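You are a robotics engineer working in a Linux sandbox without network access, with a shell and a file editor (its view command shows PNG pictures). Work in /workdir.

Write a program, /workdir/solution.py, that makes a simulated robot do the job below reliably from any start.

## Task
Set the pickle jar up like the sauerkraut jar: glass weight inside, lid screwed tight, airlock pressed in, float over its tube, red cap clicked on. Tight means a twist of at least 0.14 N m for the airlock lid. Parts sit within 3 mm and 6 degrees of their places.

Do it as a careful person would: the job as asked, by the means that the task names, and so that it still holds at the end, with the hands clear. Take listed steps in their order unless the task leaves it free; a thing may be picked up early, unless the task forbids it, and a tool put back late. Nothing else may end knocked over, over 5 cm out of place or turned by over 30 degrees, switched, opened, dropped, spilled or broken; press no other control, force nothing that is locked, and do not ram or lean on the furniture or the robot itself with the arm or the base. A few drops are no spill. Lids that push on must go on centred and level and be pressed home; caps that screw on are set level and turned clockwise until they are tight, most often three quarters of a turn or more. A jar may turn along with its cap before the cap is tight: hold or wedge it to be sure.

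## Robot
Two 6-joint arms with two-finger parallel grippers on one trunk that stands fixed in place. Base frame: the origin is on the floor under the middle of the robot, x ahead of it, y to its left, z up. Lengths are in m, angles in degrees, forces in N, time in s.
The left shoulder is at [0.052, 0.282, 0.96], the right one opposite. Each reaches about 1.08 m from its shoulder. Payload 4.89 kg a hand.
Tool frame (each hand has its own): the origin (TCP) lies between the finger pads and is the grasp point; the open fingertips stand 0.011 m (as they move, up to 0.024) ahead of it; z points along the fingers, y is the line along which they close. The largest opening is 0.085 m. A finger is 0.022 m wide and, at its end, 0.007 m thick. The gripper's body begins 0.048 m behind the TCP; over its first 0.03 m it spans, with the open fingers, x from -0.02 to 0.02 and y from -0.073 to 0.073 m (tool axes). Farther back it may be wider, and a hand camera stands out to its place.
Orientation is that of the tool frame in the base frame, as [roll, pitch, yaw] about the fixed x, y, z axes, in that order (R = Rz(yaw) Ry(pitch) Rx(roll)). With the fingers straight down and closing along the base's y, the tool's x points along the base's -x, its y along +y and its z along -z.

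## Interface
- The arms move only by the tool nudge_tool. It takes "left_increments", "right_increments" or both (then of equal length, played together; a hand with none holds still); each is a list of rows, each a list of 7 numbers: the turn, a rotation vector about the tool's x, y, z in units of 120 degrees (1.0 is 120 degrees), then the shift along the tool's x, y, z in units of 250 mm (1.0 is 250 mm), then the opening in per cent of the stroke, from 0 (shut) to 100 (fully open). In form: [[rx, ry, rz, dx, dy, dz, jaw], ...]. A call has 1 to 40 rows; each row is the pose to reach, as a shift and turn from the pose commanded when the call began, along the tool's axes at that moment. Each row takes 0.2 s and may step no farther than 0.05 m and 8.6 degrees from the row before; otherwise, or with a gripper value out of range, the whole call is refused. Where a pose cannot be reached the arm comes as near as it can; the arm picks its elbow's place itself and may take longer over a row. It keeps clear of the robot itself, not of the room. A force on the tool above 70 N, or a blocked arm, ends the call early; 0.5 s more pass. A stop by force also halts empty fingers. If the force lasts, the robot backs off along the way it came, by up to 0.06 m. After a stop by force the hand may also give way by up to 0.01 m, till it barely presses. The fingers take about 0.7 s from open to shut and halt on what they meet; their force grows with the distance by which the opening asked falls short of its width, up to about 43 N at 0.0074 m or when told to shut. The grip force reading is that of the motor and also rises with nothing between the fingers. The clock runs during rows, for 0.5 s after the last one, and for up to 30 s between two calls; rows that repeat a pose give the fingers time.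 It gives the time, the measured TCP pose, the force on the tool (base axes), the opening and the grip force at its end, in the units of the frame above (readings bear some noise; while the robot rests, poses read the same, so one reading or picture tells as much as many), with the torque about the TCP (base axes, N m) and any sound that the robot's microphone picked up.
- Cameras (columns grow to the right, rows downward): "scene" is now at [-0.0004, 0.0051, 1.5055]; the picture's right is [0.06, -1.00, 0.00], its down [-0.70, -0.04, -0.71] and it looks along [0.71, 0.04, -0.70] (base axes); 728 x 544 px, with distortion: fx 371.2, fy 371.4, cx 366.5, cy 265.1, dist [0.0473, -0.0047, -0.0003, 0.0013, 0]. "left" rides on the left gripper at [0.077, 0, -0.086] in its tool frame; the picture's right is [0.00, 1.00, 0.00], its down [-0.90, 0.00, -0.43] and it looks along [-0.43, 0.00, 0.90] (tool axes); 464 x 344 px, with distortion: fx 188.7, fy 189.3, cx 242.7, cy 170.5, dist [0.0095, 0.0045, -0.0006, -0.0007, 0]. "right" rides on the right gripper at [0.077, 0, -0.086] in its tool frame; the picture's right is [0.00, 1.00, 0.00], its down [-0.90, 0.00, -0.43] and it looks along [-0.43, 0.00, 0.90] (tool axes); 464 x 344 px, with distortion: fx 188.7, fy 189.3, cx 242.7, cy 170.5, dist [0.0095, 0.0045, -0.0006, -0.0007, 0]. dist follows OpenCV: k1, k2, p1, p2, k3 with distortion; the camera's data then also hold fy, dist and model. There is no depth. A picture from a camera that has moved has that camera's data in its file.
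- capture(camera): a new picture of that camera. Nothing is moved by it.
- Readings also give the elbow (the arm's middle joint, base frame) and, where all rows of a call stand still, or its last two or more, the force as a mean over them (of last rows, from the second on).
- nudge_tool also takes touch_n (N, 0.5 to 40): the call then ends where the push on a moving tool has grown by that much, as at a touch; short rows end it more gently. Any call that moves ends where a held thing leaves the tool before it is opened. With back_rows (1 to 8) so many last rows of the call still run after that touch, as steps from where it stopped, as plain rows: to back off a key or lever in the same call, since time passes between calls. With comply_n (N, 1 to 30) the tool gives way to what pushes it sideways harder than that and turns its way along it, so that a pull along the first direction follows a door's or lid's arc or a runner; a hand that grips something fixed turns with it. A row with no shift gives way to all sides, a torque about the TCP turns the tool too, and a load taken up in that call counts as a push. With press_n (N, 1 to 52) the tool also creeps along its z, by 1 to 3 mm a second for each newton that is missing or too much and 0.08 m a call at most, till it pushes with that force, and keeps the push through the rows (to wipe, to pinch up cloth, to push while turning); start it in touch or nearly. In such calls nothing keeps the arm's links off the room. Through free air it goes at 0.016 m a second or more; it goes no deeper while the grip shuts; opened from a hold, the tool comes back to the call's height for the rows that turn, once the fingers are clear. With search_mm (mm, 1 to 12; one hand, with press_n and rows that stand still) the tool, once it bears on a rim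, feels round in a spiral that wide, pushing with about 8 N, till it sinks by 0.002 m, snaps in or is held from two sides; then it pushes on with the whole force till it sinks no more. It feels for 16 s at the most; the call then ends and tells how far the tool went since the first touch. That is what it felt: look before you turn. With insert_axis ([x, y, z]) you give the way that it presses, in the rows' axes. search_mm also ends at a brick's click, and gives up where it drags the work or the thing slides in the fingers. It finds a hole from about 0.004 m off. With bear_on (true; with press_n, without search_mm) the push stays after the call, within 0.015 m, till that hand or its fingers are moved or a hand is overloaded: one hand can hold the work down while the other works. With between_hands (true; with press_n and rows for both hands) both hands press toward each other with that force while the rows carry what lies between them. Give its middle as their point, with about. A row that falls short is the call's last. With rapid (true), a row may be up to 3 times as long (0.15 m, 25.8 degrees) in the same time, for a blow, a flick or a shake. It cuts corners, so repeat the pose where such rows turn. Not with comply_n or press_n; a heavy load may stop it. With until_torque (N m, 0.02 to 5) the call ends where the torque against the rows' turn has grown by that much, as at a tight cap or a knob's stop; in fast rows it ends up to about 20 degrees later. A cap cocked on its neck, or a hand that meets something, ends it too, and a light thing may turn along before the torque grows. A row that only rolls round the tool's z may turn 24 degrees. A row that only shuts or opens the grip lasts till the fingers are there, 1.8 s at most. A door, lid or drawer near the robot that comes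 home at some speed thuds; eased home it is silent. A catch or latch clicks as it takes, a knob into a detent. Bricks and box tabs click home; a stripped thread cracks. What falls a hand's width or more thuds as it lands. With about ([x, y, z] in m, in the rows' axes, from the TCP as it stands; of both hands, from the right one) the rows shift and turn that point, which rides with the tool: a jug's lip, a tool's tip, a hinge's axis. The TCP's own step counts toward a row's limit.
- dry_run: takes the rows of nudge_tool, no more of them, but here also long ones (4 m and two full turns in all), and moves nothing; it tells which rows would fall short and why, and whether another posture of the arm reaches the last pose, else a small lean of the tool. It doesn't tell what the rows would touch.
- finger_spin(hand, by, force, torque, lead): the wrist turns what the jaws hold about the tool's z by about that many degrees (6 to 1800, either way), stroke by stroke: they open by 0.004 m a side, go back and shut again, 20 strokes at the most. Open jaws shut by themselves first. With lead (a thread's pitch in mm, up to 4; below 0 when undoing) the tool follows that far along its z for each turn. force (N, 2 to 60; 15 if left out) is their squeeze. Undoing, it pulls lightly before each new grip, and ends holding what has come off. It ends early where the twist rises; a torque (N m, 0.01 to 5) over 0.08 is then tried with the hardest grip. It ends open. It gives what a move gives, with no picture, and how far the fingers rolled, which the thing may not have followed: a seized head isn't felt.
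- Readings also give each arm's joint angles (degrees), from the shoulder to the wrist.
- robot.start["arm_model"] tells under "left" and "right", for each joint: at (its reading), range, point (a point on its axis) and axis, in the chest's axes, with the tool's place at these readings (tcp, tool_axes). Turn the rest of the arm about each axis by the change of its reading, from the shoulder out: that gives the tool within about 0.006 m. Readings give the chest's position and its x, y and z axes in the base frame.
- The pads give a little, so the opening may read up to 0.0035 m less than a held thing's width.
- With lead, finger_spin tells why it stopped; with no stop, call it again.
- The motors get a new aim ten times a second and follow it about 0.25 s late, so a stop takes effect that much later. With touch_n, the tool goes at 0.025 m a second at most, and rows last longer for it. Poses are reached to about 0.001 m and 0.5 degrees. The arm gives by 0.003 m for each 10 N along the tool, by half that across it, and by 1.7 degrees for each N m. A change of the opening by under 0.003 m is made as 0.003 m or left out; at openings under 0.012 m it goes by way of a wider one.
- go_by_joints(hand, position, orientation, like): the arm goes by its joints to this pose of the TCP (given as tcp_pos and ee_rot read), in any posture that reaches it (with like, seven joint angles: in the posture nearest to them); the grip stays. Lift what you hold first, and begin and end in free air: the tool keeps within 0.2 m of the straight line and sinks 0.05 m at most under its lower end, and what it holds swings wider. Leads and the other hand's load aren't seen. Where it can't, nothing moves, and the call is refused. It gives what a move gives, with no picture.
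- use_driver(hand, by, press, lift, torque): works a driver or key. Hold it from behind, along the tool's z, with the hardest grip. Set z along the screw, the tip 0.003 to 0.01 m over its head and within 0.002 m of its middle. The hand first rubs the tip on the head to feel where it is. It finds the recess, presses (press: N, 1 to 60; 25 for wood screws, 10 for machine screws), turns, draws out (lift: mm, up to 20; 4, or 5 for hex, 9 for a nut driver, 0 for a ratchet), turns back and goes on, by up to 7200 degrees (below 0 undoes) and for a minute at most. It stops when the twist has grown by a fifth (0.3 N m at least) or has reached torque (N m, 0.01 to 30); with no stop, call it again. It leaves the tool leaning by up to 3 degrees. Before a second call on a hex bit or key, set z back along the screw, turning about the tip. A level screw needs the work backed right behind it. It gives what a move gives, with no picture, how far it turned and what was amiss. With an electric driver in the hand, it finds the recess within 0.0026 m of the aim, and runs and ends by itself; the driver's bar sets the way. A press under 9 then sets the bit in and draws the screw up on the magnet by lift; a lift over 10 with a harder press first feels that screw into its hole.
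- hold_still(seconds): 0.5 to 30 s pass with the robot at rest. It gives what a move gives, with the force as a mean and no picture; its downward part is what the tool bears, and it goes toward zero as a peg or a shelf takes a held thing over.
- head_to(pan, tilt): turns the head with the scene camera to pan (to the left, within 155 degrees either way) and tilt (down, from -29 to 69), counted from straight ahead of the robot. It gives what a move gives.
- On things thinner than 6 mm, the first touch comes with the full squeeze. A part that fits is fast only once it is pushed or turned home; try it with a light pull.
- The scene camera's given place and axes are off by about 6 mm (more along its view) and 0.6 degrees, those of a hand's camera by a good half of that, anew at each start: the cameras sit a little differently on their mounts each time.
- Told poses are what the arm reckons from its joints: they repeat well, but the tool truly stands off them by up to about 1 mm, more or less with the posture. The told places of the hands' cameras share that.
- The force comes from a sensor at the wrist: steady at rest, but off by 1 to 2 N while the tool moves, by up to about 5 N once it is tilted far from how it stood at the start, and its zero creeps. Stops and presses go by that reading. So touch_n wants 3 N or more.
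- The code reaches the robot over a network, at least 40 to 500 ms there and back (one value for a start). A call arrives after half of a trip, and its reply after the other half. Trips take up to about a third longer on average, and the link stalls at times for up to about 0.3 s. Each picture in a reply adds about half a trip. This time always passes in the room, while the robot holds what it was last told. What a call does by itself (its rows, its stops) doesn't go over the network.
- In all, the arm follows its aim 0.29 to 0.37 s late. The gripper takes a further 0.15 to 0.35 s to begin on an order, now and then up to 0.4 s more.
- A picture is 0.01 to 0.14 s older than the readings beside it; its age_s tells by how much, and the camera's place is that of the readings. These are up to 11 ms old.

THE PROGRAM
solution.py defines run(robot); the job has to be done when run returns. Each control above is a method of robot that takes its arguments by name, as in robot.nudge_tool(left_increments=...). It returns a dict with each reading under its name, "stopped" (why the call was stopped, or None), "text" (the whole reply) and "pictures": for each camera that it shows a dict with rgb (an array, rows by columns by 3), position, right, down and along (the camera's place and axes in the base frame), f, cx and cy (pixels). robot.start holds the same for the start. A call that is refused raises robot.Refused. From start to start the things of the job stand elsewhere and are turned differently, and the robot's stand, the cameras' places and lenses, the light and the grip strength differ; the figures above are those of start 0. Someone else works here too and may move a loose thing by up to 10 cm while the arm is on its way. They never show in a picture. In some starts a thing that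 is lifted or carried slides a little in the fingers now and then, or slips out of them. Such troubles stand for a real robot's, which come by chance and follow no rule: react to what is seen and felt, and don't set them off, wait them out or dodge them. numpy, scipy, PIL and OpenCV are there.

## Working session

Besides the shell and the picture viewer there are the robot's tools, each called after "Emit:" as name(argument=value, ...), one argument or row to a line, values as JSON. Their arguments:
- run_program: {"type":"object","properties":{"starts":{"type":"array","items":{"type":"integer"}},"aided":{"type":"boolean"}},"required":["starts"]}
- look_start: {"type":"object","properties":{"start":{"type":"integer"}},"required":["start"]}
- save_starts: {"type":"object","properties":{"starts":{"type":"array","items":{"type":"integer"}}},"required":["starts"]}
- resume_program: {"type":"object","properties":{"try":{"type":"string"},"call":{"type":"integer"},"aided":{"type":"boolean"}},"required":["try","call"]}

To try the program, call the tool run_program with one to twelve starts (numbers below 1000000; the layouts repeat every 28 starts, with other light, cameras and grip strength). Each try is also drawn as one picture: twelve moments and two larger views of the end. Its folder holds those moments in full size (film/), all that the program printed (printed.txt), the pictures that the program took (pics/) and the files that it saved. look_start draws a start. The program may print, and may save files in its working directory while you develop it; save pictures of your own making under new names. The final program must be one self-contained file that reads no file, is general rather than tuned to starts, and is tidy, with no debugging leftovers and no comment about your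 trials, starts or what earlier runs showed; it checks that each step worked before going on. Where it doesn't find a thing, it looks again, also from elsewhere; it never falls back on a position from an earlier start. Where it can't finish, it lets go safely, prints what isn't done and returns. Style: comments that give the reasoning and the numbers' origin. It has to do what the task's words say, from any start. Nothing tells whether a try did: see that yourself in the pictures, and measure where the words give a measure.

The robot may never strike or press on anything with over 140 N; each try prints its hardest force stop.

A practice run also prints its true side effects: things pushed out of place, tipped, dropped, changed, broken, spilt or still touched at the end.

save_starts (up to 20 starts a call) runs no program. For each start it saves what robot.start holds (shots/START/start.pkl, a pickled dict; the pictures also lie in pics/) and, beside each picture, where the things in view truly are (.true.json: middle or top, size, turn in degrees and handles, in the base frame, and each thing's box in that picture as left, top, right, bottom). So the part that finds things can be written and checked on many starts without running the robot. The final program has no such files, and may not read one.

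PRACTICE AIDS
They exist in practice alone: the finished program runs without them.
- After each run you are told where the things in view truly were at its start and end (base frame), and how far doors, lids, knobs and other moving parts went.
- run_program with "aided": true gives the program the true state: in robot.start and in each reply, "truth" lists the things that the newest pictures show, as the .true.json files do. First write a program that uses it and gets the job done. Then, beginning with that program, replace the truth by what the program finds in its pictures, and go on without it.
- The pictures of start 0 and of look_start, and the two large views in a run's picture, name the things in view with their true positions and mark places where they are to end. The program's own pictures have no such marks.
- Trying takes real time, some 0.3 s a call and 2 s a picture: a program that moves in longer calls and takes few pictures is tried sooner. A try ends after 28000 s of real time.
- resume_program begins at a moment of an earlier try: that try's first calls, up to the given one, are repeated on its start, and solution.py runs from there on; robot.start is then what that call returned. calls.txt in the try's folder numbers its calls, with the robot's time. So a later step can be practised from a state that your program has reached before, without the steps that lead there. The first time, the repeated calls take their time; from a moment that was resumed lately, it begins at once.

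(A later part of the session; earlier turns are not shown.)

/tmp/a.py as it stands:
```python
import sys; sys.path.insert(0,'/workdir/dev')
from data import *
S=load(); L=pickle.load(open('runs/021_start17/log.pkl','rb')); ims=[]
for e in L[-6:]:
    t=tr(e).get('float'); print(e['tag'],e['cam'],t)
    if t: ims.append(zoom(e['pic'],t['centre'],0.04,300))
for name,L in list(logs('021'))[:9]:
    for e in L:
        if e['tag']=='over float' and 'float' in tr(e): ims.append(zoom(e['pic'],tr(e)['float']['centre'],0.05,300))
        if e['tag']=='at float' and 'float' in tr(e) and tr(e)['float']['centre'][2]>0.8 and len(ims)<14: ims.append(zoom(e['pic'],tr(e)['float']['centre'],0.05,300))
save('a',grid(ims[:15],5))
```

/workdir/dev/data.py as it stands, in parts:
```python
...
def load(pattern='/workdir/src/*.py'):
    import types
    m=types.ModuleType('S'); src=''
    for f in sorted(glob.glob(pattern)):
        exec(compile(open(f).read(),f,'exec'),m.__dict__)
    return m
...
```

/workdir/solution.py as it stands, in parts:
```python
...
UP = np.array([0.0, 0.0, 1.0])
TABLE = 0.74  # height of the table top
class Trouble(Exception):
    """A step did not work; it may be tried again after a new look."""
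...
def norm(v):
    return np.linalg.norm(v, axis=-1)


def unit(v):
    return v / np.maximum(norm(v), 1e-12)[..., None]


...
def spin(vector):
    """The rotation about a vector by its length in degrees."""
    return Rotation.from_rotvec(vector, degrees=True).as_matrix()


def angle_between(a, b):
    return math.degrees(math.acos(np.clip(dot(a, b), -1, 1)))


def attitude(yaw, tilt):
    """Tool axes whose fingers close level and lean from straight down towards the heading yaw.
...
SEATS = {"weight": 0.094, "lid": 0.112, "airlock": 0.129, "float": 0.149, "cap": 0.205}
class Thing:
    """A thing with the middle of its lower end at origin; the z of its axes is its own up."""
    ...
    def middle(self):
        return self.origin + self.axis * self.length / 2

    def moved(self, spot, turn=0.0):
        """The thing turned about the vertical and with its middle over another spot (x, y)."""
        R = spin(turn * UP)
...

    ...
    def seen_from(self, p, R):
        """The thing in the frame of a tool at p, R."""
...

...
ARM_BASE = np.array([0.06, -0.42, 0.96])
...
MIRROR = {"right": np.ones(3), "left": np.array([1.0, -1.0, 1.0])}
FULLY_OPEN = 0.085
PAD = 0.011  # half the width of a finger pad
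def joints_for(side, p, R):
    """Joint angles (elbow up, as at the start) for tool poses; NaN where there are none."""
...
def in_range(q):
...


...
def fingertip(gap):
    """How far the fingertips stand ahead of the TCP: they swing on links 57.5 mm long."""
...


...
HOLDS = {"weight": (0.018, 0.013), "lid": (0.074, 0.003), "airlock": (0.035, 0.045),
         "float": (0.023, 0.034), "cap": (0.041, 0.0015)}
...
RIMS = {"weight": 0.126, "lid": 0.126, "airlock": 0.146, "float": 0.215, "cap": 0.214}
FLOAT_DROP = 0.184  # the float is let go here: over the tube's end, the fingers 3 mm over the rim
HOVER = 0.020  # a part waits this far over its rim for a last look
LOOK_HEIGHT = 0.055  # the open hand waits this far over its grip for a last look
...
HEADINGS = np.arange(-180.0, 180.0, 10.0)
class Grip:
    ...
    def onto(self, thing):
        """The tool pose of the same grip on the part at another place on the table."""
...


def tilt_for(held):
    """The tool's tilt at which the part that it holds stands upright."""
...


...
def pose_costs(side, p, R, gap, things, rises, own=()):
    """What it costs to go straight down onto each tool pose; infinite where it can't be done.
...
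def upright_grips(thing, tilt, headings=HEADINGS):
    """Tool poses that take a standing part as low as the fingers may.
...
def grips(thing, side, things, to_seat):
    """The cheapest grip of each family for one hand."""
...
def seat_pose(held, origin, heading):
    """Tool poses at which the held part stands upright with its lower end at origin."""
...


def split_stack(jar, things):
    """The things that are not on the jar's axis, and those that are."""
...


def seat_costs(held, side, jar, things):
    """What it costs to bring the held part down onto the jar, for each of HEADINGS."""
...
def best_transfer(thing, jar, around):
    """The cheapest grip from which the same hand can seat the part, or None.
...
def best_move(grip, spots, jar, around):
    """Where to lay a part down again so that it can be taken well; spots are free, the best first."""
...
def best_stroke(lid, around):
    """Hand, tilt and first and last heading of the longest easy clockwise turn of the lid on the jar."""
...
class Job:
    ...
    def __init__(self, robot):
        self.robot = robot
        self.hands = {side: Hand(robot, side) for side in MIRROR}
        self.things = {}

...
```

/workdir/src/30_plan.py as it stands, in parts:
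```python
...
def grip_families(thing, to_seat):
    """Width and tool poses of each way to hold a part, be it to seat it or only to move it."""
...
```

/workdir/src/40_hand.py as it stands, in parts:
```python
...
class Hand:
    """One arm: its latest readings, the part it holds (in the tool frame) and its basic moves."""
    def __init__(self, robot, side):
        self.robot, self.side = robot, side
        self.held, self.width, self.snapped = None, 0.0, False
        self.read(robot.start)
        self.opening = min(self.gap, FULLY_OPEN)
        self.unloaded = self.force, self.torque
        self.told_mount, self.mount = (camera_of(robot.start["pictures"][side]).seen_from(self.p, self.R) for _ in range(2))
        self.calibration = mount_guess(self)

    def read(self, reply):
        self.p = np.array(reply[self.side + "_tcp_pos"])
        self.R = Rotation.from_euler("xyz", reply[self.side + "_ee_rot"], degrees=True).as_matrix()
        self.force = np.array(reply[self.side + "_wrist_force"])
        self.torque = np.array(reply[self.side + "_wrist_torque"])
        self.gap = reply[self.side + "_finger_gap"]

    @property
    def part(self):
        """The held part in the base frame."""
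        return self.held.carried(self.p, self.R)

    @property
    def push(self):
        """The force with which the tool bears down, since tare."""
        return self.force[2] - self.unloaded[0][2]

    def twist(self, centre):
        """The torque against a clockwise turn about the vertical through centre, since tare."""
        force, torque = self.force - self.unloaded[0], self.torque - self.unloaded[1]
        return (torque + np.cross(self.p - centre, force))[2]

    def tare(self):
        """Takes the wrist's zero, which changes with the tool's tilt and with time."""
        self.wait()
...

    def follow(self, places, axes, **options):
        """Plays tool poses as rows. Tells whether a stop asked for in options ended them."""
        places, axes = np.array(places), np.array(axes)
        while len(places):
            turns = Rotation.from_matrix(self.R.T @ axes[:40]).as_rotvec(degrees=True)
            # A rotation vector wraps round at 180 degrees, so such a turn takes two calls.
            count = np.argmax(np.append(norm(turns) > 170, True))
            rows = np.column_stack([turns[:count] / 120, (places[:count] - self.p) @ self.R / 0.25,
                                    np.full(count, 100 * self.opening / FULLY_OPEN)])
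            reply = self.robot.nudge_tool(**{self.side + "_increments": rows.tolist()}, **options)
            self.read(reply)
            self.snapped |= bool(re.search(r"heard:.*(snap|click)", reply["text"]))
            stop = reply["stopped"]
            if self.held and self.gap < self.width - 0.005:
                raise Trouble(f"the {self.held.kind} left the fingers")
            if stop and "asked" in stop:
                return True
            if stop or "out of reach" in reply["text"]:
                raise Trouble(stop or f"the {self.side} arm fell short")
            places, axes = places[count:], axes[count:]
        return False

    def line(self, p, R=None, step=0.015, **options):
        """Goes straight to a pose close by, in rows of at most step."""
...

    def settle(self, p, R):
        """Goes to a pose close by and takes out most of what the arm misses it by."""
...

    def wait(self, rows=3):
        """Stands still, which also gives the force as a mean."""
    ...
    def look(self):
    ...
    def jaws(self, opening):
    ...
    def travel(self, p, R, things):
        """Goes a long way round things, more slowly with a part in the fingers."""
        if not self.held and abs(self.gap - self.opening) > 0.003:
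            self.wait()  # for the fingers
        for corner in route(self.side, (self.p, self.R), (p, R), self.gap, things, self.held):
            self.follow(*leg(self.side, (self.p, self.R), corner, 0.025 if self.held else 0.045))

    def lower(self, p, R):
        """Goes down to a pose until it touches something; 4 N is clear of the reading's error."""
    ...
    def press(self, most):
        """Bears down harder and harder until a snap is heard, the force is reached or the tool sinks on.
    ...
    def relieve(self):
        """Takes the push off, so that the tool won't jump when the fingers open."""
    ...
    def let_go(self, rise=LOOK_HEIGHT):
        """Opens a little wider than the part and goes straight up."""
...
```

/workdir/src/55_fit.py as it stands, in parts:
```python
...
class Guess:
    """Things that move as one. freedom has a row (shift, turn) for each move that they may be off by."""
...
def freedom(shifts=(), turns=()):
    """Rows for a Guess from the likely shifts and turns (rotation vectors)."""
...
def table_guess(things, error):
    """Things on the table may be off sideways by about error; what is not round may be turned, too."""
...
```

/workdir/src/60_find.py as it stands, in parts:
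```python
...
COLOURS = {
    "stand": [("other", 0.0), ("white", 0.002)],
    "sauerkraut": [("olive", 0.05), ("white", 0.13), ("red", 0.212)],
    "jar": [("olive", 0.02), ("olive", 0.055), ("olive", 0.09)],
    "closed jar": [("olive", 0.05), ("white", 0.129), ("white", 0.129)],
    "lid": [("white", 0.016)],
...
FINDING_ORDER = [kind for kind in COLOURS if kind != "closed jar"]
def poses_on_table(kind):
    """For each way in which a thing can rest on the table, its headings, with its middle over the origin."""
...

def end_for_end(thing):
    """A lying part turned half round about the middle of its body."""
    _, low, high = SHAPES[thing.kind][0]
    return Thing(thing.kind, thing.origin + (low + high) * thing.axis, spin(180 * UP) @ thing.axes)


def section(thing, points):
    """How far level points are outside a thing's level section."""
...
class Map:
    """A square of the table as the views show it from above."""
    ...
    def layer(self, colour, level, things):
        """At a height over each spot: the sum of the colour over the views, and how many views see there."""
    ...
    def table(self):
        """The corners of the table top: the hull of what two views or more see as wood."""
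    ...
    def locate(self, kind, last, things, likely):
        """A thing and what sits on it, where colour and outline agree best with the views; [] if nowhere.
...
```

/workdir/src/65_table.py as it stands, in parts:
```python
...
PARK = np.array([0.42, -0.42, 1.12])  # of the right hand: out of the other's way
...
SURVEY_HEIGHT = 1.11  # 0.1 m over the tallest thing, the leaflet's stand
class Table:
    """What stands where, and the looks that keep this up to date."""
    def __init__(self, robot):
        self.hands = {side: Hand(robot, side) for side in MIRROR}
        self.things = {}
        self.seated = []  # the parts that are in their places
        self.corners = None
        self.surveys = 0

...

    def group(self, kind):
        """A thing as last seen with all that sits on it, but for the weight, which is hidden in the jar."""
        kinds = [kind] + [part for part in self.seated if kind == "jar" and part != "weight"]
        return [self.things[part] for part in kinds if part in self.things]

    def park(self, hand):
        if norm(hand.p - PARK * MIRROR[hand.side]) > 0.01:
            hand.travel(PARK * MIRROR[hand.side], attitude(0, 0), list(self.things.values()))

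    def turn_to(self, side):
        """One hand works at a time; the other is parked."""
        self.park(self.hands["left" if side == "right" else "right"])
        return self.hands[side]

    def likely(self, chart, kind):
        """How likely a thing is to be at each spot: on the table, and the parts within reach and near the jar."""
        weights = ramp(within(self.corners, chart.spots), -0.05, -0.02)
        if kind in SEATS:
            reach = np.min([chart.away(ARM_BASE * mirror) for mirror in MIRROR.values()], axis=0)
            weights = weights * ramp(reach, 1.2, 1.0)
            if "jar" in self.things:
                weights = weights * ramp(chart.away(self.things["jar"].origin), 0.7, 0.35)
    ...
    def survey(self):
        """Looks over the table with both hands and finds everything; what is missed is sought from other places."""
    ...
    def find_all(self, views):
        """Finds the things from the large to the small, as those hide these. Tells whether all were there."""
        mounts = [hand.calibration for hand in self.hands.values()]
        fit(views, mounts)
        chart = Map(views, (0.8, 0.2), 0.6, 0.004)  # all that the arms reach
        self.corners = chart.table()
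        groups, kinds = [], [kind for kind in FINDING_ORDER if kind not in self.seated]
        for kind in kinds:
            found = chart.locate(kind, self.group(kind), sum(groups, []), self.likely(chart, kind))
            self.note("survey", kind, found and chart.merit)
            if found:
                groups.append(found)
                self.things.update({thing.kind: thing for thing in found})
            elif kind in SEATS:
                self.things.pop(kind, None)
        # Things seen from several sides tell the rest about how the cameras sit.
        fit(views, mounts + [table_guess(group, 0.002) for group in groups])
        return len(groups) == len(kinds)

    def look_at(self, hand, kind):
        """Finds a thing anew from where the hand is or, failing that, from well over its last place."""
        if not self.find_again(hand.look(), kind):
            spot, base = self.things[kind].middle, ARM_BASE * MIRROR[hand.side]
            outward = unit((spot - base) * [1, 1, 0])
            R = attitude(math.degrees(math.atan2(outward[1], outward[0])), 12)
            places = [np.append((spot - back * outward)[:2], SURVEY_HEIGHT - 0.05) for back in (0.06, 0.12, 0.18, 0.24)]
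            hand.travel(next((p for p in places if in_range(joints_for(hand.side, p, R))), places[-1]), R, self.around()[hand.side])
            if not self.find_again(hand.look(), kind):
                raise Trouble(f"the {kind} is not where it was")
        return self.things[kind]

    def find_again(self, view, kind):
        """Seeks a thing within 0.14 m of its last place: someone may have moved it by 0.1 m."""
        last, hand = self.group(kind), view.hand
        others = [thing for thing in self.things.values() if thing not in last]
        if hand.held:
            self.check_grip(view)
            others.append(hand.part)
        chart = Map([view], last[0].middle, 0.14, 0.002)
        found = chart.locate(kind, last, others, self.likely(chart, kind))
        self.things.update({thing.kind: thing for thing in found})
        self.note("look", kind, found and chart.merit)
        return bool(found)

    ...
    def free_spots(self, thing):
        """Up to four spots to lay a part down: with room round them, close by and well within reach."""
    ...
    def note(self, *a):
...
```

```bash
cd /workdir && python3 - <<'EOF'
s=open('src/60_find.py').read()
s=s.replace('''def end_for_end(''','''def resting(part):
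    """A part as it comes to rest on the table."""
    pose = list(poses_on_table(part.kind))[-1 if part.lying else 0][0]
    return pose.moved(part.middle, part.heading if part.lying else 0)


def end_for_end(''')
s+='''

def shows(views, part):
    """Whether a part is at its place on the jar: edges and colour give over 0.6 then, else under 0.5."""
    chart, (colour, level) = Map(views, part.origin, 0.04, 0.002), COLOURS[part.kind][-1]
    level += part.origin[2] - TABLE
    amount, seen = chart.layer(colour, level, [])
    inside = section(part, chart.spots + level * UP) < -0.002
    guess = Guess([Thing(part.kind, part.origin)], freedom(0.0015 * np.eye(3)))
    fit(views, [guess])
    return guess.support + 0.4 * amount[inside].sum() / (seen[inside].sum() + 1) > 0.55


'''
open('src/60_find.py','w').write(s)

s=open('src/40_hand.py').read()
s=s.replace('''        self.held, self.width, self.snapped = None, 0.0, False
''','''        self.held, self.width, self.source = None, 0.0, None  # source: the tool pose where it was taken
        self.snapped = False
''')
s=s.replace('''    @property
    def push(self):''','''    @property
    def holds(self):
        return self.held is not None and self.gap > self.width - 0.005

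    @property
    def push(self):''')
s=s.replace("if self.held and self.gap < self.width - 0.005:","if self.held and not self.holds:")
s=s.replace('''            self.wait()  # for the fingers
''','''            self.wait()  # for the fingers
        if norm(p - self.p) < 0.008 and abs(R - self.R).max() < 0.1:
            return self.settle(p, R)
''')
open('src/40_hand.py','w').write(s)

s=open('src/65_table.py').read()
s=s.replace('''        self.seated = []  # the parts that are in their places
''','''        self.seated = []  # the parts that are on the jar
        self.doubtful = None  # the part that may have slipped into its seat or out of it
''')
old=s[s.index('    def group('):s.index('    def park(')]
s=s.replace(old,'''    def group(self, kind):
        """A thing as last seen, with all that sits on it."""
        return [self.things[part] for part in [kind, *(self.seated if kind == "jar" else ())] if part in self.things]

    def in_seat(self, kind):
        return Thing(kind, self.things["jar"].origin + SEATS[kind] * UP)

    def seat(self, kind):
        """Notes that a part is on the jar. The weight is then hidden and in nobody's way."""
        self.seated.append(kind)
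        self.things[kind] = self.in_seat(kind)
        self.things.pop("weight")  if kind == "weight" else None

    def doubt(self, kind):
        """Leaves it to the next survey to find out whether a part is on the jar."""
        self.doubtful = kind
        if kind in self.seated:
            self.seated.remove(kind)
            self.things.pop(kind, None)

''')
s=s.replace('''        self.things[kind] = self.in_seat(kind)
        self.things.pop("weight")  if kind == "weight" else None
''','''        self.things.pop(kind, None)
        if kind != "weight":
            self.things[kind] = self.in_seat(kind)
''')
old=s[s.index('        groups, kinds = []'):s.index('    def look_at(')]
s=s.replace(old,'''        groups, complete = [], True
        for kind in FINDING_ORDER:
            if kind == self.doubtful and "jar" in self.things and shows(views, self.in_seat(kind)):
                self.seat(kind)
                self.doubtful = None
            if kind in self.seated:
                continue
            found = chart.locate(kind, self.group(kind), sum(groups, []), self.likely(chart, kind))
            self.note("survey", kind, found and chart.merit)
            self.things.update({thing.kind: thing for thing in found})
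            if found:
                groups.append(found)
            else:
                complete = False
                self.things.pop(kind if kind in SEATS else None, None)
        # Things seen from several sides tell the rest about how the cameras sit.
        fit(views, mounts + [table_guess(group, 0.002) for group in groups])
        return complete

''')
old=s[s.index('    def look_at('):s.index('    def find_again(')]
s=s.replace(old,'''    def look_at(self, hand, kind):
        """Finds a thing anew from where the hand is or, failing that, from well over it. Gives the view."""
        view = hand.look()
        if not self.find_again(view, kind):
            spot, base = self.things[kind].middle, ARM_BASE * MIRROR[hand.side]
            outward = unit((spot - base) * [1, 1, 0])
            R = attitude(math.degrees(math.atan2(outward[1], outward[0])), 12)
            places = [np.append((spot - back * outward)[:2], SURVEY_HEIGHT - 0.05) for back in (0.06, 0.12, 0.18, 0.24)]
            p = next((p for p in places if in_range(joints_for(hand.side, p, R))), places[-1])
            hand.travel(p, R, self.around()[hand.side])
            view = hand.look()
            if not self.find_again(view, kind):
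                raise Trouble(f"the {kind} is not where it was")
        return view

    def has_moved(self, hand, kind):
        """Looks at a thing, and tells whether it is so far from its last place that plans must be made anew."""
        last = self.things[kind]
        self.look_at(hand, kind)
        return norm(self.things[kind].origin - last.origin) > 0.006 or angle_between(self.things[kind].axis, last.axis) > 6

''')
open('src/65_table.py','w').write(s)
EOF
cat > src/70_job.py <<'EOF'
# ---------------------------------------------------------------- the job

DEAR = 2.6  # a transfer that costs more is too cramped; the part is laid down elsewhere first


def probes(spacing):
    """Level offsets on a hexagonal net, from the middle outward."""
    net = [spacing * np.array([i + j / 2, j * math.sqrt(3) / 2, 0]) for i in range(-3, 4) for j in range(-3, 4)
           if abs(i + j) <= 3]
    return sorted(net, key=lambda d: (round(norm(d) / spacing, 1), math.atan2(d[1], d[0])))


class Job(Table):
    """The steps of the work. Each may be called again after a Trouble, and goes on from where things are."""

    # ---- taking and laying down

    def take(self, kind, choose):
        """Picks a part up with the grip that choose() gives; None if it gives none."""
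        for _ in range(5):
            grip = choose()
            if grip is None:
                return None
            hand = self.turn_to(grip.side)
            hand.opening = grip.opening
            hand.travel(grip.p + LOOK_HEIGHT * UP, grip.R, self.around()[grip.side])
            if self.has_moved(hand, kind):
                continue
            if self.close_on(hand, self.things[kind], *grip.onto(self.things[kind]), grip.width, LOOK_HEIGHT):
                del self.things[kind]
                hand.line(hand.p + 0.03 * UP, step=0.008)
                return hand
        raise Trouble(f"the {kind} can't be caught")

    def close_on(self, hand, part, p, R, width, height):
        """Goes down from a height over a part and grips it. Comes back up empty if it isn't there."""
        opening = hand.opening
        hand.travel(p + height * UP, R, self.around()[hand.side])
        if not hand.lower(p + 0.002 * UP, R):
            hand.settle(p, R)
            hand.jaws(0)
            if abs(hand.gap - width) < 0.003:
                hand.held, hand.width, hand.source = part.seen_from(hand.p, hand.R), hand.gap, (hand.p, hand.R)
                hand.held.origin[1] -= hand.held.middle[1]  # the fingers centre it between them
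                return True
            hand.jaws(opening)
        self.note("missed", part.kind, hand.p - p)
        hand.line(p + height * UP, R)
        return False

    def lay_down(self, hand, p, R):
        """Sets the held part on the table at a tool pose."""
        kind = hand.held.kind
        hand.travel(p + 0.03 * UP, R, self.around()[hand.side])
        if not hand.lower(p - 0.012 * UP, R):
            raise Trouble(f"the {kind} did not meet the table")
        self.things[kind] = resting(hand.part)
        hand.let_go()

    def fetch(self, kind):
        """Takes a part so that it can be seated, after laying it down elsewhere if need be."""
        def to_seat():
            grip = best_transfer(self.things[kind], self.things["jar"], self.around(kind))
            return grip if grip and (grip.cost < DEAR or moves) else None

        for needed in ("jar", kind):
            if needed not in self.things:
                raise Trouble(f"the {needed} can't be found")
        for moves in range(3):
            hand = self.take(kind, to_seat)
            if hand:
                return hand
            self.move(kind)
        raise Trouble(f"the {kind} can't be taken so that it reaches the jar")

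    def move(self, kind):
        """Lays a part down at a free spot, turned so that it can be taken well."""
        chosen = []

        def to_move():
            thing, around = self.things[kind], self.around(kind)
            options = [grip for side in MIRROR for grip in grips(thing, side, around[side], False)]
            for grip in sorted(options, key=lambda option: option.cost)[:3]:
                there = best_move(grip, self.free_spots(thing), self.things["jar"], around)[0]
                if there:
                    chosen[:] = grip.onto(there)
                    return grip
            raise Trouble(f"there is no way to get at the {kind}")

        hand = self.take(kind, to_move)
        self.lay_down(hand, *chosen)
        self.look_at(hand, kind)

    def free_hands(self):
        """Puts back what a hand still carries, lets go of what rests already, and parks the hands."""
        for hand in self.hands.values():
            if not hand.holds:
                hand.held = None
            elif hand.held.kind in self.things:
                hand.relieve()
                hand.let_go()
            else:
                hand.line(hand.p + 0.02 * UP)
                self.lay_down(hand, *hand.source)
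        for hand in self.hands.values():
            self.park(hand)

    # ---- seating

    def bring(self, hand):
        """Brings the held part close over its rim on the jar. Gives the tool's pose for each height of the part."""
        kind = hand.held.kind
        for _ in range(5):
            around = self.around()[hand.side]
            costs = seat_costs(hand.held, hand.side, self.things["jar"], around)
            if np.isinf(costs.min()):
                raise Trouble(f"the {kind} can't reach the jar as it is held")
            heading = HEADINGS[np.argmin(costs)]

            def pose(level, offset=0.0):
                return seat_pose(hand.held, self.things["jar"].origin + level * UP + offset, heading)

            hand.travel(*pose(RIMS[kind] + HOVER), around)
            if not self.has_moved(hand, "jar"):
                hand.travel(*pose(RIMS[kind] + HOVER), self.around()[hand.side])
                hand.tare()
                if hand.lower(*pose(RIMS[kind] + 0.004)):
                    hand.line(*pose(RIMS[kind] + HOVER))
                    continue
                return pose
        raise Trouble(f"the {kind} won't line up with the jar")

    def sink(self, hand, spacing):
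        """Lowers the held part into its seat; where it lands on the rim, it tries close by.

        Lifting between the tries, rather than rubbing, keeps the jar from being dragged along.
        """
        kind = hand.held.kind
        pose = self.bring(hand)
        for offset in probes(spacing):
            hand.settle(*pose(RIMS[kind] + 0.003, offset))
            touched = hand.lower(*pose(SEATS[kind] - 0.006, offset))
            level = hand.part.origin[2] - TABLE
            self.note("probe", kind, offset, level)
            if level < RIMS[kind] - 0.004:
                if not touched or level > SEATS[kind] + 0.009:
                    raise Trouble(f"the {kind} does not rest in its seat")
                return self.seat(kind)
        raise Trouble(f"the {kind} finds no way in")

    def confirm(self, hand, kind):
        """Looks whether a part that was let go is in its seat."""
        if not shows([self.look_at(hand, "jar")], self.in_seat(kind)):
            raise Trouble(f"the {kind} is not seen in its seat")

    def put_weight(self):
        if "weight" not in self.seated:
            hand = self.fetch("weight")
            self.sink(hand, 0.003)
            hand.let_go()
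            self.confirm(hand, "weight")

    def put_lid(self):
        if "lid" not in self.seated:
            hand = self.fetch("lid")
            self.sink(hand, 0.0015)
            self.things["lid"].origin[2] = hand.part.origin[2]
            hand.let_go(0.04)
            self.confirm(hand, "lid")
        self.screw_lid()

    def grip_lid(self):
        """Takes the lid on the jar by its rim. Gives the hand and how far it can turn from there."""
        for _ in range(5):
            side, tilt, first, last = best_stroke(self.things["lid"], self.around())
            hand = self.turn_to(side)
            hand.opening = FULLY_OPEN
            p, R = upright_grips(self.things["lid"], tilt, first)
            hand.travel(p + 0.04 * UP, R, self.around()[side])
            if self.has_moved(hand, "jar"):
                continue
            hand.tare()
            lid = self.things["lid"]
            if self.close_on(hand, lid, *upright_grips(lid, tilt, first), HOLDS["lid"][0], 0.04):
                return hand, first - last
        raise Trouble("the lid on the jar can't be caught")

    def screw_lid(self):
        """Turns the lid clockwise, stroke by stroke, until it resists with well over 0.14 N m.

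        The thread runs with 0.04 N m and gets tight after about a turn and a quarter. Bearing
        down with 12 N wedges the jar on the table against about 0.3 N m; beyond that it turns
        along, which spares the thread. The twist is read at rest after each piece of a stroke,
        as a stop by torque would take it off before it could be read.
        """
        turned_by, push, twists = 0.0, 12.0, [0.0]
        while turned_by < 900:
            hand, sweep = self.grip_lid()
            centre, tight = hand.part.origin, False
            while sweep > 5 and not tight:
                angles = np.arange(5.0, min(sweep, 60 if turned_by < 350 else 20) + 1, 5.0)
                turns = spin(-angles[:, None] * UP)
                hand.follow(centre + turns @ (hand.p - centre), turns @ hand.R,
                            press_n=push, insert_axis=(-UP @ hand.R).tolist())
                turned_by, sweep = turned_by + angles[-1], sweep - angles[-1]
                twists.append(hand.twist(centre))
                tight = twists[-1] > 0.22 or min(twists[-2:]) > 0.18  # the reading is good to 0.03 N m
                if min(twists[-2:]) > 0.10:  # the jar turns along too soon: wedge it harder
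                    push = min(push + 4, 24)
                self.note("turn", turned_by, twists[-1], hand.push, hand.part.origin[2] - TABLE)
            hand.relieve()
            for thing in self.group("jar"):  # the jar has followed the fingers
                thing.origin[:2] = hand.part.origin[:2]
            self.things["lid"].origin[2] = max(TABLE + SEATS["lid"], hand.part.origin[2])
            hand.let_go(0.04)
            if tight:
                return
        raise Trouble("the lid does not get tight")

    def press_pose(self, kind, opening):
        """The hand and tool pose that set the fingertips best on a seated part's top."""
        top, options = self.things[kind].origin + self.things[kind].length * UP, []
        for side, around in self.around().items():
            others, stack = split_stack(self.things["jar"], around)
            parked = norm(self.hands[side].p - PARK * MIRROR[side]) < 0.01
            for tilt in (0, 12, -12, 24, -24):
                R = attitude(HEADINGS, tilt)
                p = top - R @ [PAD * np.sign(tilt), 0, fingertip(opening)]  # the tips' lowest edge
                costs = pose_costs(side, p, R, opening, others, (-0.003, 0.03), stack) + abs(tilt) / 20 + 0.5 * parked
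                options.append((costs.min(), side, p[np.argmin(costs)], R[np.argmin(costs)]))
        cost, side, p, R = min(options, key=lambda option: option[0])
        if np.isinf(cost):
            raise Trouble(f"there is no room to press the {kind} home")
        return self.turn_to(side), p, R

    def press_home(self, kind, opening):
        """Presses on a part's top with the fingertips; push fits take 45 N at the most."""
        for _ in range(5):
            hand, p, R = self.press_pose(kind, opening)
            hand.opening, p = opening, p - self.things["jar"].origin
            hand.travel(self.things["jar"].origin + p + 0.03 * UP, R, self.around()[hand.side])
            if not self.has_moved(hand, "jar"):
                break
        else:
            raise Trouble("the jar keeps moving")
        p = self.things["jar"].origin + p
        hand.travel(p + 0.03 * UP, R, self.around()[hand.side])
        hand.tare()
        touched = hand.lower(p - 0.004 * UP, R) and hand.p[2] < p[2] + 0.010
        reached = hand.press(48) if touched else 0.0
        home = abs(hand.p[2] - p[2]) < 0.003
        self.note("pressed", kind, touched, reached, hand.snapped, hand.p[2] - p[2])
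        hand.line(p + 0.03 * UP)
        if not (touched and (hand.snapped or (reached > 48 and home))):
            raise Trouble(f"the {kind} does not go home")
        return hand

    def click_in(self, kind, spacing, force, opening):
        """Seats a push fit and presses it: as held with up to force, and then with the fingertips if need be."""
        snapped = False
        if kind not in self.seated:
            hand = self.fetch(kind)
            self.sink(hand, spacing)
            self.note("press", hand.press(force), hand.snapped)
            snapped = hand.snapped
            hand.let_go(0.04)
        if not snapped:
            hand = self.press_home(kind, opening)
        self.confirm(hand, kind)

    def put_airlock(self):
        self.click_in("airlock", 0.002, 45, 0.026)  # so opened, the tips stand on its rim

    def put_float(self):
        if "float" not in self.seated:
            hand = self.fetch("float")
            pose = self.bring(hand)
            hand.settle(*pose(RIMS["float"] + 0.003))
            if hand.lower(*pose(FLOAT_DROP)):
                if hand.part.origin[2] - TABLE < RIMS["float"] - 0.01:  # its closed end has met the tube
                    hand.line(*pose(RIMS["float"] + HOVER))
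                    self.lay_down(hand, *hand.source)
                    if self.things["float"].lying:
                        self.things["float"] = end_for_end(self.things["float"])
                raise Trouble("the float does not pass over the tube")
            self.seat("float")
            hand.let_go(0.04)
            self.confirm(hand, "float")

    def put_cap(self):
        self.click_in("cap", 0.0011, 14, 0.0)  # the pads slide on the cap from about 28 N

    def carry_out(self, kind, step):
        """Tries a step up to five times, each time after freeing the hands and a new survey."""
        for attempt in range(5):
            try:
                if attempt:
                    self.free_hands()
                    self.doubt(kind)
                if attempt or not self.things:
                    self.survey()
                step()
                self.doubtful = None
                return True
            except (Trouble, self.robot.Refused) as trouble:
                print(f"Setting the {kind}: {trouble}.")
        return False


def run(robot):
    job = Job(robot)
    steps = [("weight", job.put_weight, "glass weight inside"), ("lid", job.put_lid, "lid screwed tight"),
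             ("airlock", job.put_airlock, "airlock pressed in"), ("float", job.put_float, "float over its tube"),
             ("cap", job.put_cap, "red cap clicked on")]
    while steps and job.carry_out(*steps[0][:2]):
        del steps[0]
    for _ in range(2):
        try:
            job.free_hands()
            break
        except (Trouble, robot.Refused) as trouble:
            print(f"Clearing the hands: {trouble}.")
    print("Not done: " + ", ".join(words for _, _, words in steps) + "." if steps else "The pickle jar is set up.")
EOF
python3 - <<'EOF'
s=open('/workdir/src/65_table.py').read()
s=s.replace('''        self.hands = {side: Hand(robot, side) for side in MIRROR}
''','''        self.robot = robot
        self.hands = {side: Hand(robot, side) for side in MIRROR}
''')
open('/workdir/src/65_table.py','w').write(s)
EOF
cat > dev/trace.py <<'EOF'


# ---- development wrapper: logs pictures, beliefs and (if given) the truth; never steers
import pickle,traceback,builtins,time
np.set_printoptions(precision=4,suppress=True,linewidth=200)
NAMES={'pickle jar':'jar','glass weight':'weight','airlock lid':'lid','airlock':'airlock','airlock float':'float','airlock cap':'cap','drying block':'block','sauerkraut jar':'sauerkraut','chew tower leaflet':'stand'}
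LOG=[]; OUT=open('out.txt','w'); STATE={'t':0,'T':{}}
def _f(x):
    if isinstance(x,(float,np.floating)): return '%.4g'%x
    if isinstance(x,(tuple,list,np.ndarray)): return '('+' '.join(_f(y) for y in x)+')'
    return str(x)
def log(*a): builtins.print('[%.0f]'%STATE['t'],*[_f(x) for x in a],file=OUT,flush=True)
def print(*a):
    log('PRINT',*a); builtins.print(*a)
Table.note=lambda s,*a: log(*a)
class Spy:
    def __init__(s,r): s.r=r; s.Refused=r.Refused; s.start=dict(r.start)
    def __getattr__(s,n):
        def f(**k):
            rep=getattr(s.r,n)(**k)
            if n!='capture':
                STATE['t']=rep['t']
                t=' ; '.join(l for l in rep['text'].split('\n') if l.startswith(('heard','stopped')) and 'asked' not in l)
                if t: log('EVENT',t[:160])
            else:
                job=STATE['job']; cam=k['camera']; h=job.hands[cam]; STATE['T']={NAMES[t['name']]:t for t in rep.get('truth') or [] if t['name'] in NAMES}; STATE.setdefault('A',{}).update(STATE['T'])
                LOG.append(dict(tag='%.0f'%STATE['t'],cam=cam,pic=rep['pictures'][cam],truth=rep.get('truth'),poses={s:(h.p.copy(),h.R.copy(),h.gap) for s,h in job.hands.items()},mount=(h.mount.origin.copy(),h.mount.axes.copy()),
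                    held=(h.held.kind,h.held.origin.copy(),h.held.axes.copy()) if h.held else None,things={k:(t.origin.copy(),t.axes.copy()) for k,t in job.things.items()},seated=list(job.seated)))
            return rep
        return f
def _err(th,T):
    t=T.get(th.kind)
    return None if t is None else ((th.middle-t['centre'])*1e3).round(1)
def _wrap(cls,name,after):
    g=getattr(cls,name)
    def f(self,*a):
        pre={k:t.middle for k,t in self.things.items()}; r=g(self,*a); after(self,r,pre,*a); return r
    setattr(cls,name,f)
def _again(job,r,pre,view,kind):
    LOG[-1]['tag']+=' at '+kind; th=job.things[kind]; d=norm(th.middle-pre[kind]); e=_err(th,STATE['T'])
    if e is not None: log('  ERR',kind+'+'*(len(job.group(kind))>1),e[:2],'BIG' if norm(e[:2])>3 else '')
    if d>0.008: log('  MOVED',kind,d)
    h=view.hand
    if h.held and h.held.kind in STATE['T']:
        e=_err(h.part,STATE['T']); tl=STATE['T'][h.held.kind]['tilt']; log('  HELD',h.held.kind,e,'tilt',tl,angle_between(h.part.axis,UP),'BIG' if norm(e)>2.5 else '')
_wrap(Table,'find_again',_again)
def _all(job,r,pre,views):
    if STATE.get('A'): log('SURVEY',r,*['%s %.1f'%(k,norm(_err(t,STATE['A'])[:2])) for k,t in job.things.items() if k in STATE['A'] and k!='stand'])
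    else: log('SURVEY',r)
_wrap(Table,'find_all',_all)
_wrap(Job,'close_on',lambda job,r,pre,hand,part,p,R,w,h: r and log('gripped',part.kind,hand.side,'tilt %.0f'%tilt_for(hand.held),'w',w))
_wrap(Job,'lay_down',lambda job,r,pre,hand,p,R: log('LAID'))
_init=Job.__init__
def _new(self,robot): _init(self,robot); STATE['job']=self
Job.__init__=_new
_run=run
def run(robot):
    try: _run(Spy(robot))
    except Exception: print('CRASH',traceback.format_exc()[-900:])
    log('END cpu %.0f'%time.process_time())
    pickle.dump(LOG,open('log.pkl','wb'))
EOF
cat > dev/brief.py <<'EOF'
import sys,glob,re
for d in sorted(glob.glob(f'/workdir/runs/{sys.argv[1]}_*'),key=lambda d:int(d.split('start')[1])):
    try: L=[re.sub(r'\s+',' ',l.strip()) for l in open(d+'/out.txt')]
    except OSError: continue
    W=[l.split()+['']*3 for l in L]; turns=[w[2:] for w in W if w[1]=='turn']; out=[]
    if turns: out.append('lid %s tw %.2f'%(turns[-1][0],float(turns[-1][1])))
    for k in('weight','lid','airlock','cap'):
        n=sum(w[1:3]==['probe',k] for w in W)
        if n>1: out.append(f'{k}x{n}')
    for l,w in zip(L,W):
        if w[1] in('turn','probe','gripped','grip','press','SURVEY') or (w[1] in('ERR','HELD') and 'BIG' not in l) or (w[1] in('look','survey') and '()' not in l) or 'heard: snap' in l or (w[1]=='pressed' and w[5]=='True'): continue
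        out.append(l.replace('PRINT ','').replace('The pickle jar is set up.','OK')[:150])
    print(d.split('_')[-1],' | '.join(out)[:int(sys.argv[2]) if len(sys.argv)>2 else 700])
EOF
cat src/*.py dev/trace.py > solution.py && python3 -c "import ast;ast.parse(open('solution.py').read())" && python3 -m pyflakes solution.py 2>&1 | head
```

```text
python3.13: No module named pyflakes
```

Emit:
run_program(
  starts=[56,65],
  aided=true,
)

```text
start 56: the program ran to its end; ended at 709 s after 338 calls; force stops 0; side effects: none; picture: runs/025_start56/film.png
truly, at the start (base frame, m): pickle jar middle [0.798, 0.128, 0.803], turned -58.0 degrees; glass weight middle [0.663, 0.282, 0.754], turned 21.0 degrees; airlock float middle [0.866, -0.086, 0.763], turned 7.0 degrees; airlock lid middle [0.678, 0.143, 0.757], turned 109.0 degrees; airlock middle [0.64, -0.026, 0.757], turned 10.0 degrees; airlock cap middle [0.627, -0.116, 0.746], turned -49.0 degrees
truly, at the end (base frame, m): pickle jar middle [0.812, 0.115, 0.803], turned -121.0 degrees; glass weight middle [0.812, 0.116, 0.848], turned -67.0 degrees; airlock float middle [0.926, 0.067, 0.751], turned 97.0 degrees; airlock lid middle [0.812, 0.115, 0.869], turned -2.0 degrees; airlock middle [0.812, 0.115, 0.911], turned -150.0 degrees; airlock cap middle [0.627, -0.116, 0.746], turned -49.0 degrees
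Setting the weight: the weight left the fingers.
Setting the float: the float left the fingers.
Setting the float: there is no way to get at the float.
Setting the float: there is no way to get at the float.
Setting the float: there is no way to get at the float.
Setting the float: there is no way to get at the float.
Not done: float over its tube, red cap clicked on.

start 65: the program ran to its end; ended at 572 s after 284 calls; force stops 0; side effects: none; picture: runs/025_start65/film.png
truly, at the start (base frame, m): pickle jar middle [0.638, 0.051, 0.803], turned -126.0 degrees; glass weight middle [0.48, -0.024, 0.754], turned 124.0 degrees; airlock float middle [0.73, -0.094, 0.763], turned 144.0 degrees; airlock lid middle [0.657, 0.217, 0.757], turned 69.0 degrees; airlock middle [0.44, 0.074, 0.757], turned -72.0 degrees; airlock cap middle [0.475, 0.099, 0.746], turned 107.0 degrees; sauerkraut jar middle [0.714, -0.191, 0.849], turned -135.0 degrees; drying block middle [0.559, -0.064, 0.754], turned -135.0 degrees; chew tower leaflet middle [1.033, 0.282, 0.873], turned 45.0 degrees
truly, at the end (base frame, m): pickle jar middle [0.637, 0.054, 0.803], turned -130.0 degrees; glass weight middle [0.637, 0.054, 0.848], turned 130.0 degrees; airlock float middle [0.636, 0.055, 0.913], turned 114.0 degrees; airlock lid middle [0.637, 0.054, 0.869], turned -29.0 degrees; airlock middle [0.637, 0.054, 0.911], turned -149.0 degrees; airlock cap middle [0.637, 0.054, 0.951], turned 107.0 degrees
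The pickle jar is set up.
```

```bash
cd /workdir && python3 dev/brief.py 025 1500; grep -v -E "turn|survey " runs/025_start56/out.txt | cut -c1-150 | awk 'NR<=22 || (NR>=48 && NR<=66)'; grep -E "ERR|HELD|SURVEY" runs/025_start65/out.txt | cut -c8-110 | tr -s ' ' | tr '\n' '|'
```

```text
start56 lid 510 tw 0.24 | [80] EVENT stopped in row 6 (left hand): the held thing left the tool; the commanded pose is now the measured one | [80] Setting the weight: the weight left the fingers. | [452] EVENT heard: thud ; stopped in row 8 (right hand): the held thing left the tool; the commanded pose is now the measured one | [452] Setting the float: the float left the fingers. | [499] Setting the float: there is no way to get at the float. | [561] Setting the float: there is no way to get at the float. | [624] Setting the float: there is no way to get at the float. | [688] Setting the float: there is no way to get at the float. | [708] Not done: float over its tube, red cap clicked on. | [708] END cpu 113
start65 lid 450 tw 0.23 | capx2 | [337] LAID | [352] MOVED airlock 0.066 | [572] OK | [572] END cpu 58
[41] SURVEY True sauerkraut 0.5 jar 0.9 lid 0.4 cap 1.1 weight 0.9 float 0.7 block 0.1 airlock 1.4
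[64] look weight (0.813 0.6913)
[64]   ERR weight (-1.7 -0.7) 
[77] gripped weight left tilt 0 w 0.018
[80] EVENT stopped in row 6 (left hand): the held thing left the tool; the commanded pose is now the measured one
[80] PRINT Setting the weight: the weight left the fingers.
[129] SURVEY True sauerkraut 1.3 jar 1.6 lid 0.2 cap 0.4 float 0.4 block 0.6 airlock 1.2 weight 1.4
[155] look weight (0.8151 0.6773)
[155]   ERR weight (-1.8 -0.5) 
[168] gripped weight left tilt -0 w 0.018
[178] grip weight 0.4629 0.4894 (-0.176 -0.2663 -0.4407 -1.719)
[178] look jar (0.5578 0.5331)
[178]   ERR jar (-1.4 -1.2) 
[178]   HELD weight (-1.2 -1.1 -0.9) tilt 0 0.2735 
[192] probe weight (0 0 0) 0.09358
[196] look jar (0.2041 0.5264)
[196]   ERR jar (-1.4 -1.1) 
[205] look lid (0.7608 0.7927)
[205]   ERR lid (-1 0.4) 
[218] gripped lid left tilt -0 w 0.074
[227] grip lid 0.6974 0.6981 (-0.02694 -0.05081 -0.01294 -0.07245)
[227] look jar (0.4243 0.5659)
[431] look float (0.5211 0.6982)
[431]   ERR float (-0.2 -0.5) 
[444] gripped float right tilt 24 w 0.023
[452] EVENT heard: thud ; stopped in row 8 (right hand): the held thing left the tool; the commanded pose is now the measured one
[452] PRINT Setting the float: the float left the fingers.
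[499] SURVEY True sauerkraut 0.8 jar 1.6 cap 0.3 block 0.1 lid 1.6 airlock 1.6 float 1.7
[499] PRINT Setting the float: there is no way to get at the float.
[561] SURVEY True sauerkraut 0.4 jar 1.2 cap 1.3 block 0.4 lid 1.2 airlock 1.2 float 1.6
[561] PRINT Setting the float: there is no way to get at the float.
[624] SURVEY True sauerkraut 1.2 jar 1.7 cap 0.5 block 0.7 lid 1.7 airlock 1.7 float 2.3
[624] PRINT Setting the float: there is no way to get at the float.
[688] SURVEY True sauerkraut 0.8 jar 1.3 cap 0.7 block 0.0 lid 1.3 airlock 1.3 float 1.4
[688] PRINT Setting the float: there is no way to get at the float.
[708] PRINT Not done: float over its tube, red cap clicked on.
[708] END cpu 113
RVEY True sauerkraut 1.3 jar 2.0 lid 1.0 cap 1.3 weight 1.7 float 1.9 block 1.8 airlock 1.7|ERR weight (0.3 0.6) | ERR jar (0.2 1.2) | HELD weight (0.2 0.6 -0.2) tilt 0 0.2471 | ERR jar (-0 1.1) | ERR lid (0.3 0.4) | ERR jar (0.1 1.2) | HELD lid (-0.1 0.6 -0) tilt 1 0.8231 | ERR jar+ (-0 1.4) | ERR jar+ (-0.2 1.9) | ERR jar+ (-0.3 2.1) | ERR airlock (0.1 1.5) | ERR airlock (-0.5 1.3) | ERR airlock (0.2 0.6) | ERR airlock (0.8 0.9) | ERR jar+ (0.3 1.6) | HELD airlock (0.3 0.8 0.4) tilt 0 0.2002 | ERR jar+ (-0.3 1) | ERR float (0.7 0.9) | ERR jar+ (-0.5 0.6) | HELD float (0.5 -0.3 -0.3) tilt 0 0.4124 | ERR jar+ (-0.4 0.8) | ERR cap (0.7 0.5) | ERR jar+ (-0.2 1.8) | HELD cap (1.1 0.2 0.2) tilt 0 0.6338 | ERR jar+ (-0.4 1.5) | ERR jar+ (-0.3 1.4) |
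```

View /workdir/runs/025_start56/film.png

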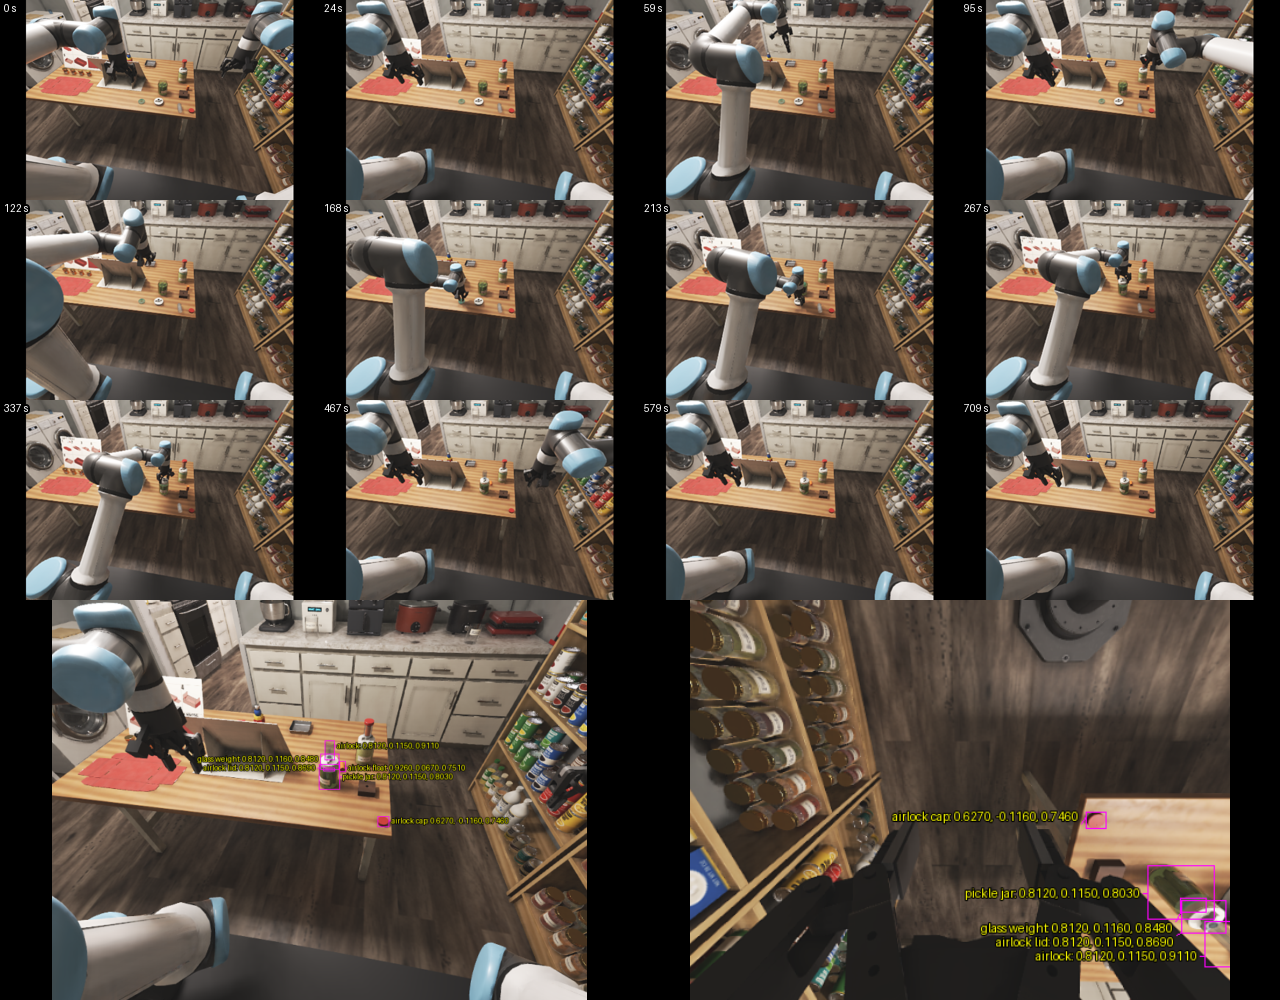

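```bash
cd /workdir && cat >> dev/data.py <<'EOF'
def job_at(S,run,n=-1):
    "a Job with the beliefs of a log entry"
    L=pickle.load(open(glob.glob(f'/workdir/runs/{run}/log.pkl')[0],'rb')); e=L[n]
    J=S.Job.__new__(S.Job); J.things={q:S.Thing(q,*v) for q,v in e['things'].items()}; J.seated=list(e['seated'])
    sk=J.things['sauerkraut'].origin; A=J.things['stand'].axes
    J.corners=np.array([(sk+A@[x,y,0])[:2] for x,y in ((-.41,-.12),(.35,-.12),(.35,1),(-.41,1))])
    return J,L
EOF
cat > /tmp/a.py <<'EOF'
import sys; sys.path.insert(0,'/workdir/dev')
from data import *
S=load(); J,L=job_at(S,'025_start56'); th=J.things['float']; A=J.around('float'); print(th.middle,th.heading)
for t in (th,S.end_for_end(th)):
  for side in S.MIRROR:
    for seat in (True,False):
        G=list(S.grips(t,side,A[side],seat)); print(side,seat,[(round(S.tilt_for(g.held)),round(g.cost,2)) for g in G])
        if not seat:
            for g in G[:2]: print('   ',S.best_move(g,J.free_spots(t),J.things['jar'],A)[1])
print(J.free_spots(th))
for w,p,R in S.grip_families(th,False): print(len(p),end=' ')
for w,p,R in S.grip_families(th,True): print(len(p),end=' ')
EOF
python3 /tmp/a.py
```

```text
[0.9239 0.0679 0.7515] 10.906747709403678
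right True []
right False []
left True []
left False []
right True []
right False []
left True []
left False []
[array([0.6703, 0.0554, 0.757 ]), array([0.7103, 0.2354, 0.757 ]), array([0.6703, 0.1554, 0.757 ]), array([0.6703, 0.3154, 0.757 ])]
1 1 1 1 3 3 1 1 1 1 1 1 1 1 1 1 1 1 3 3 
```

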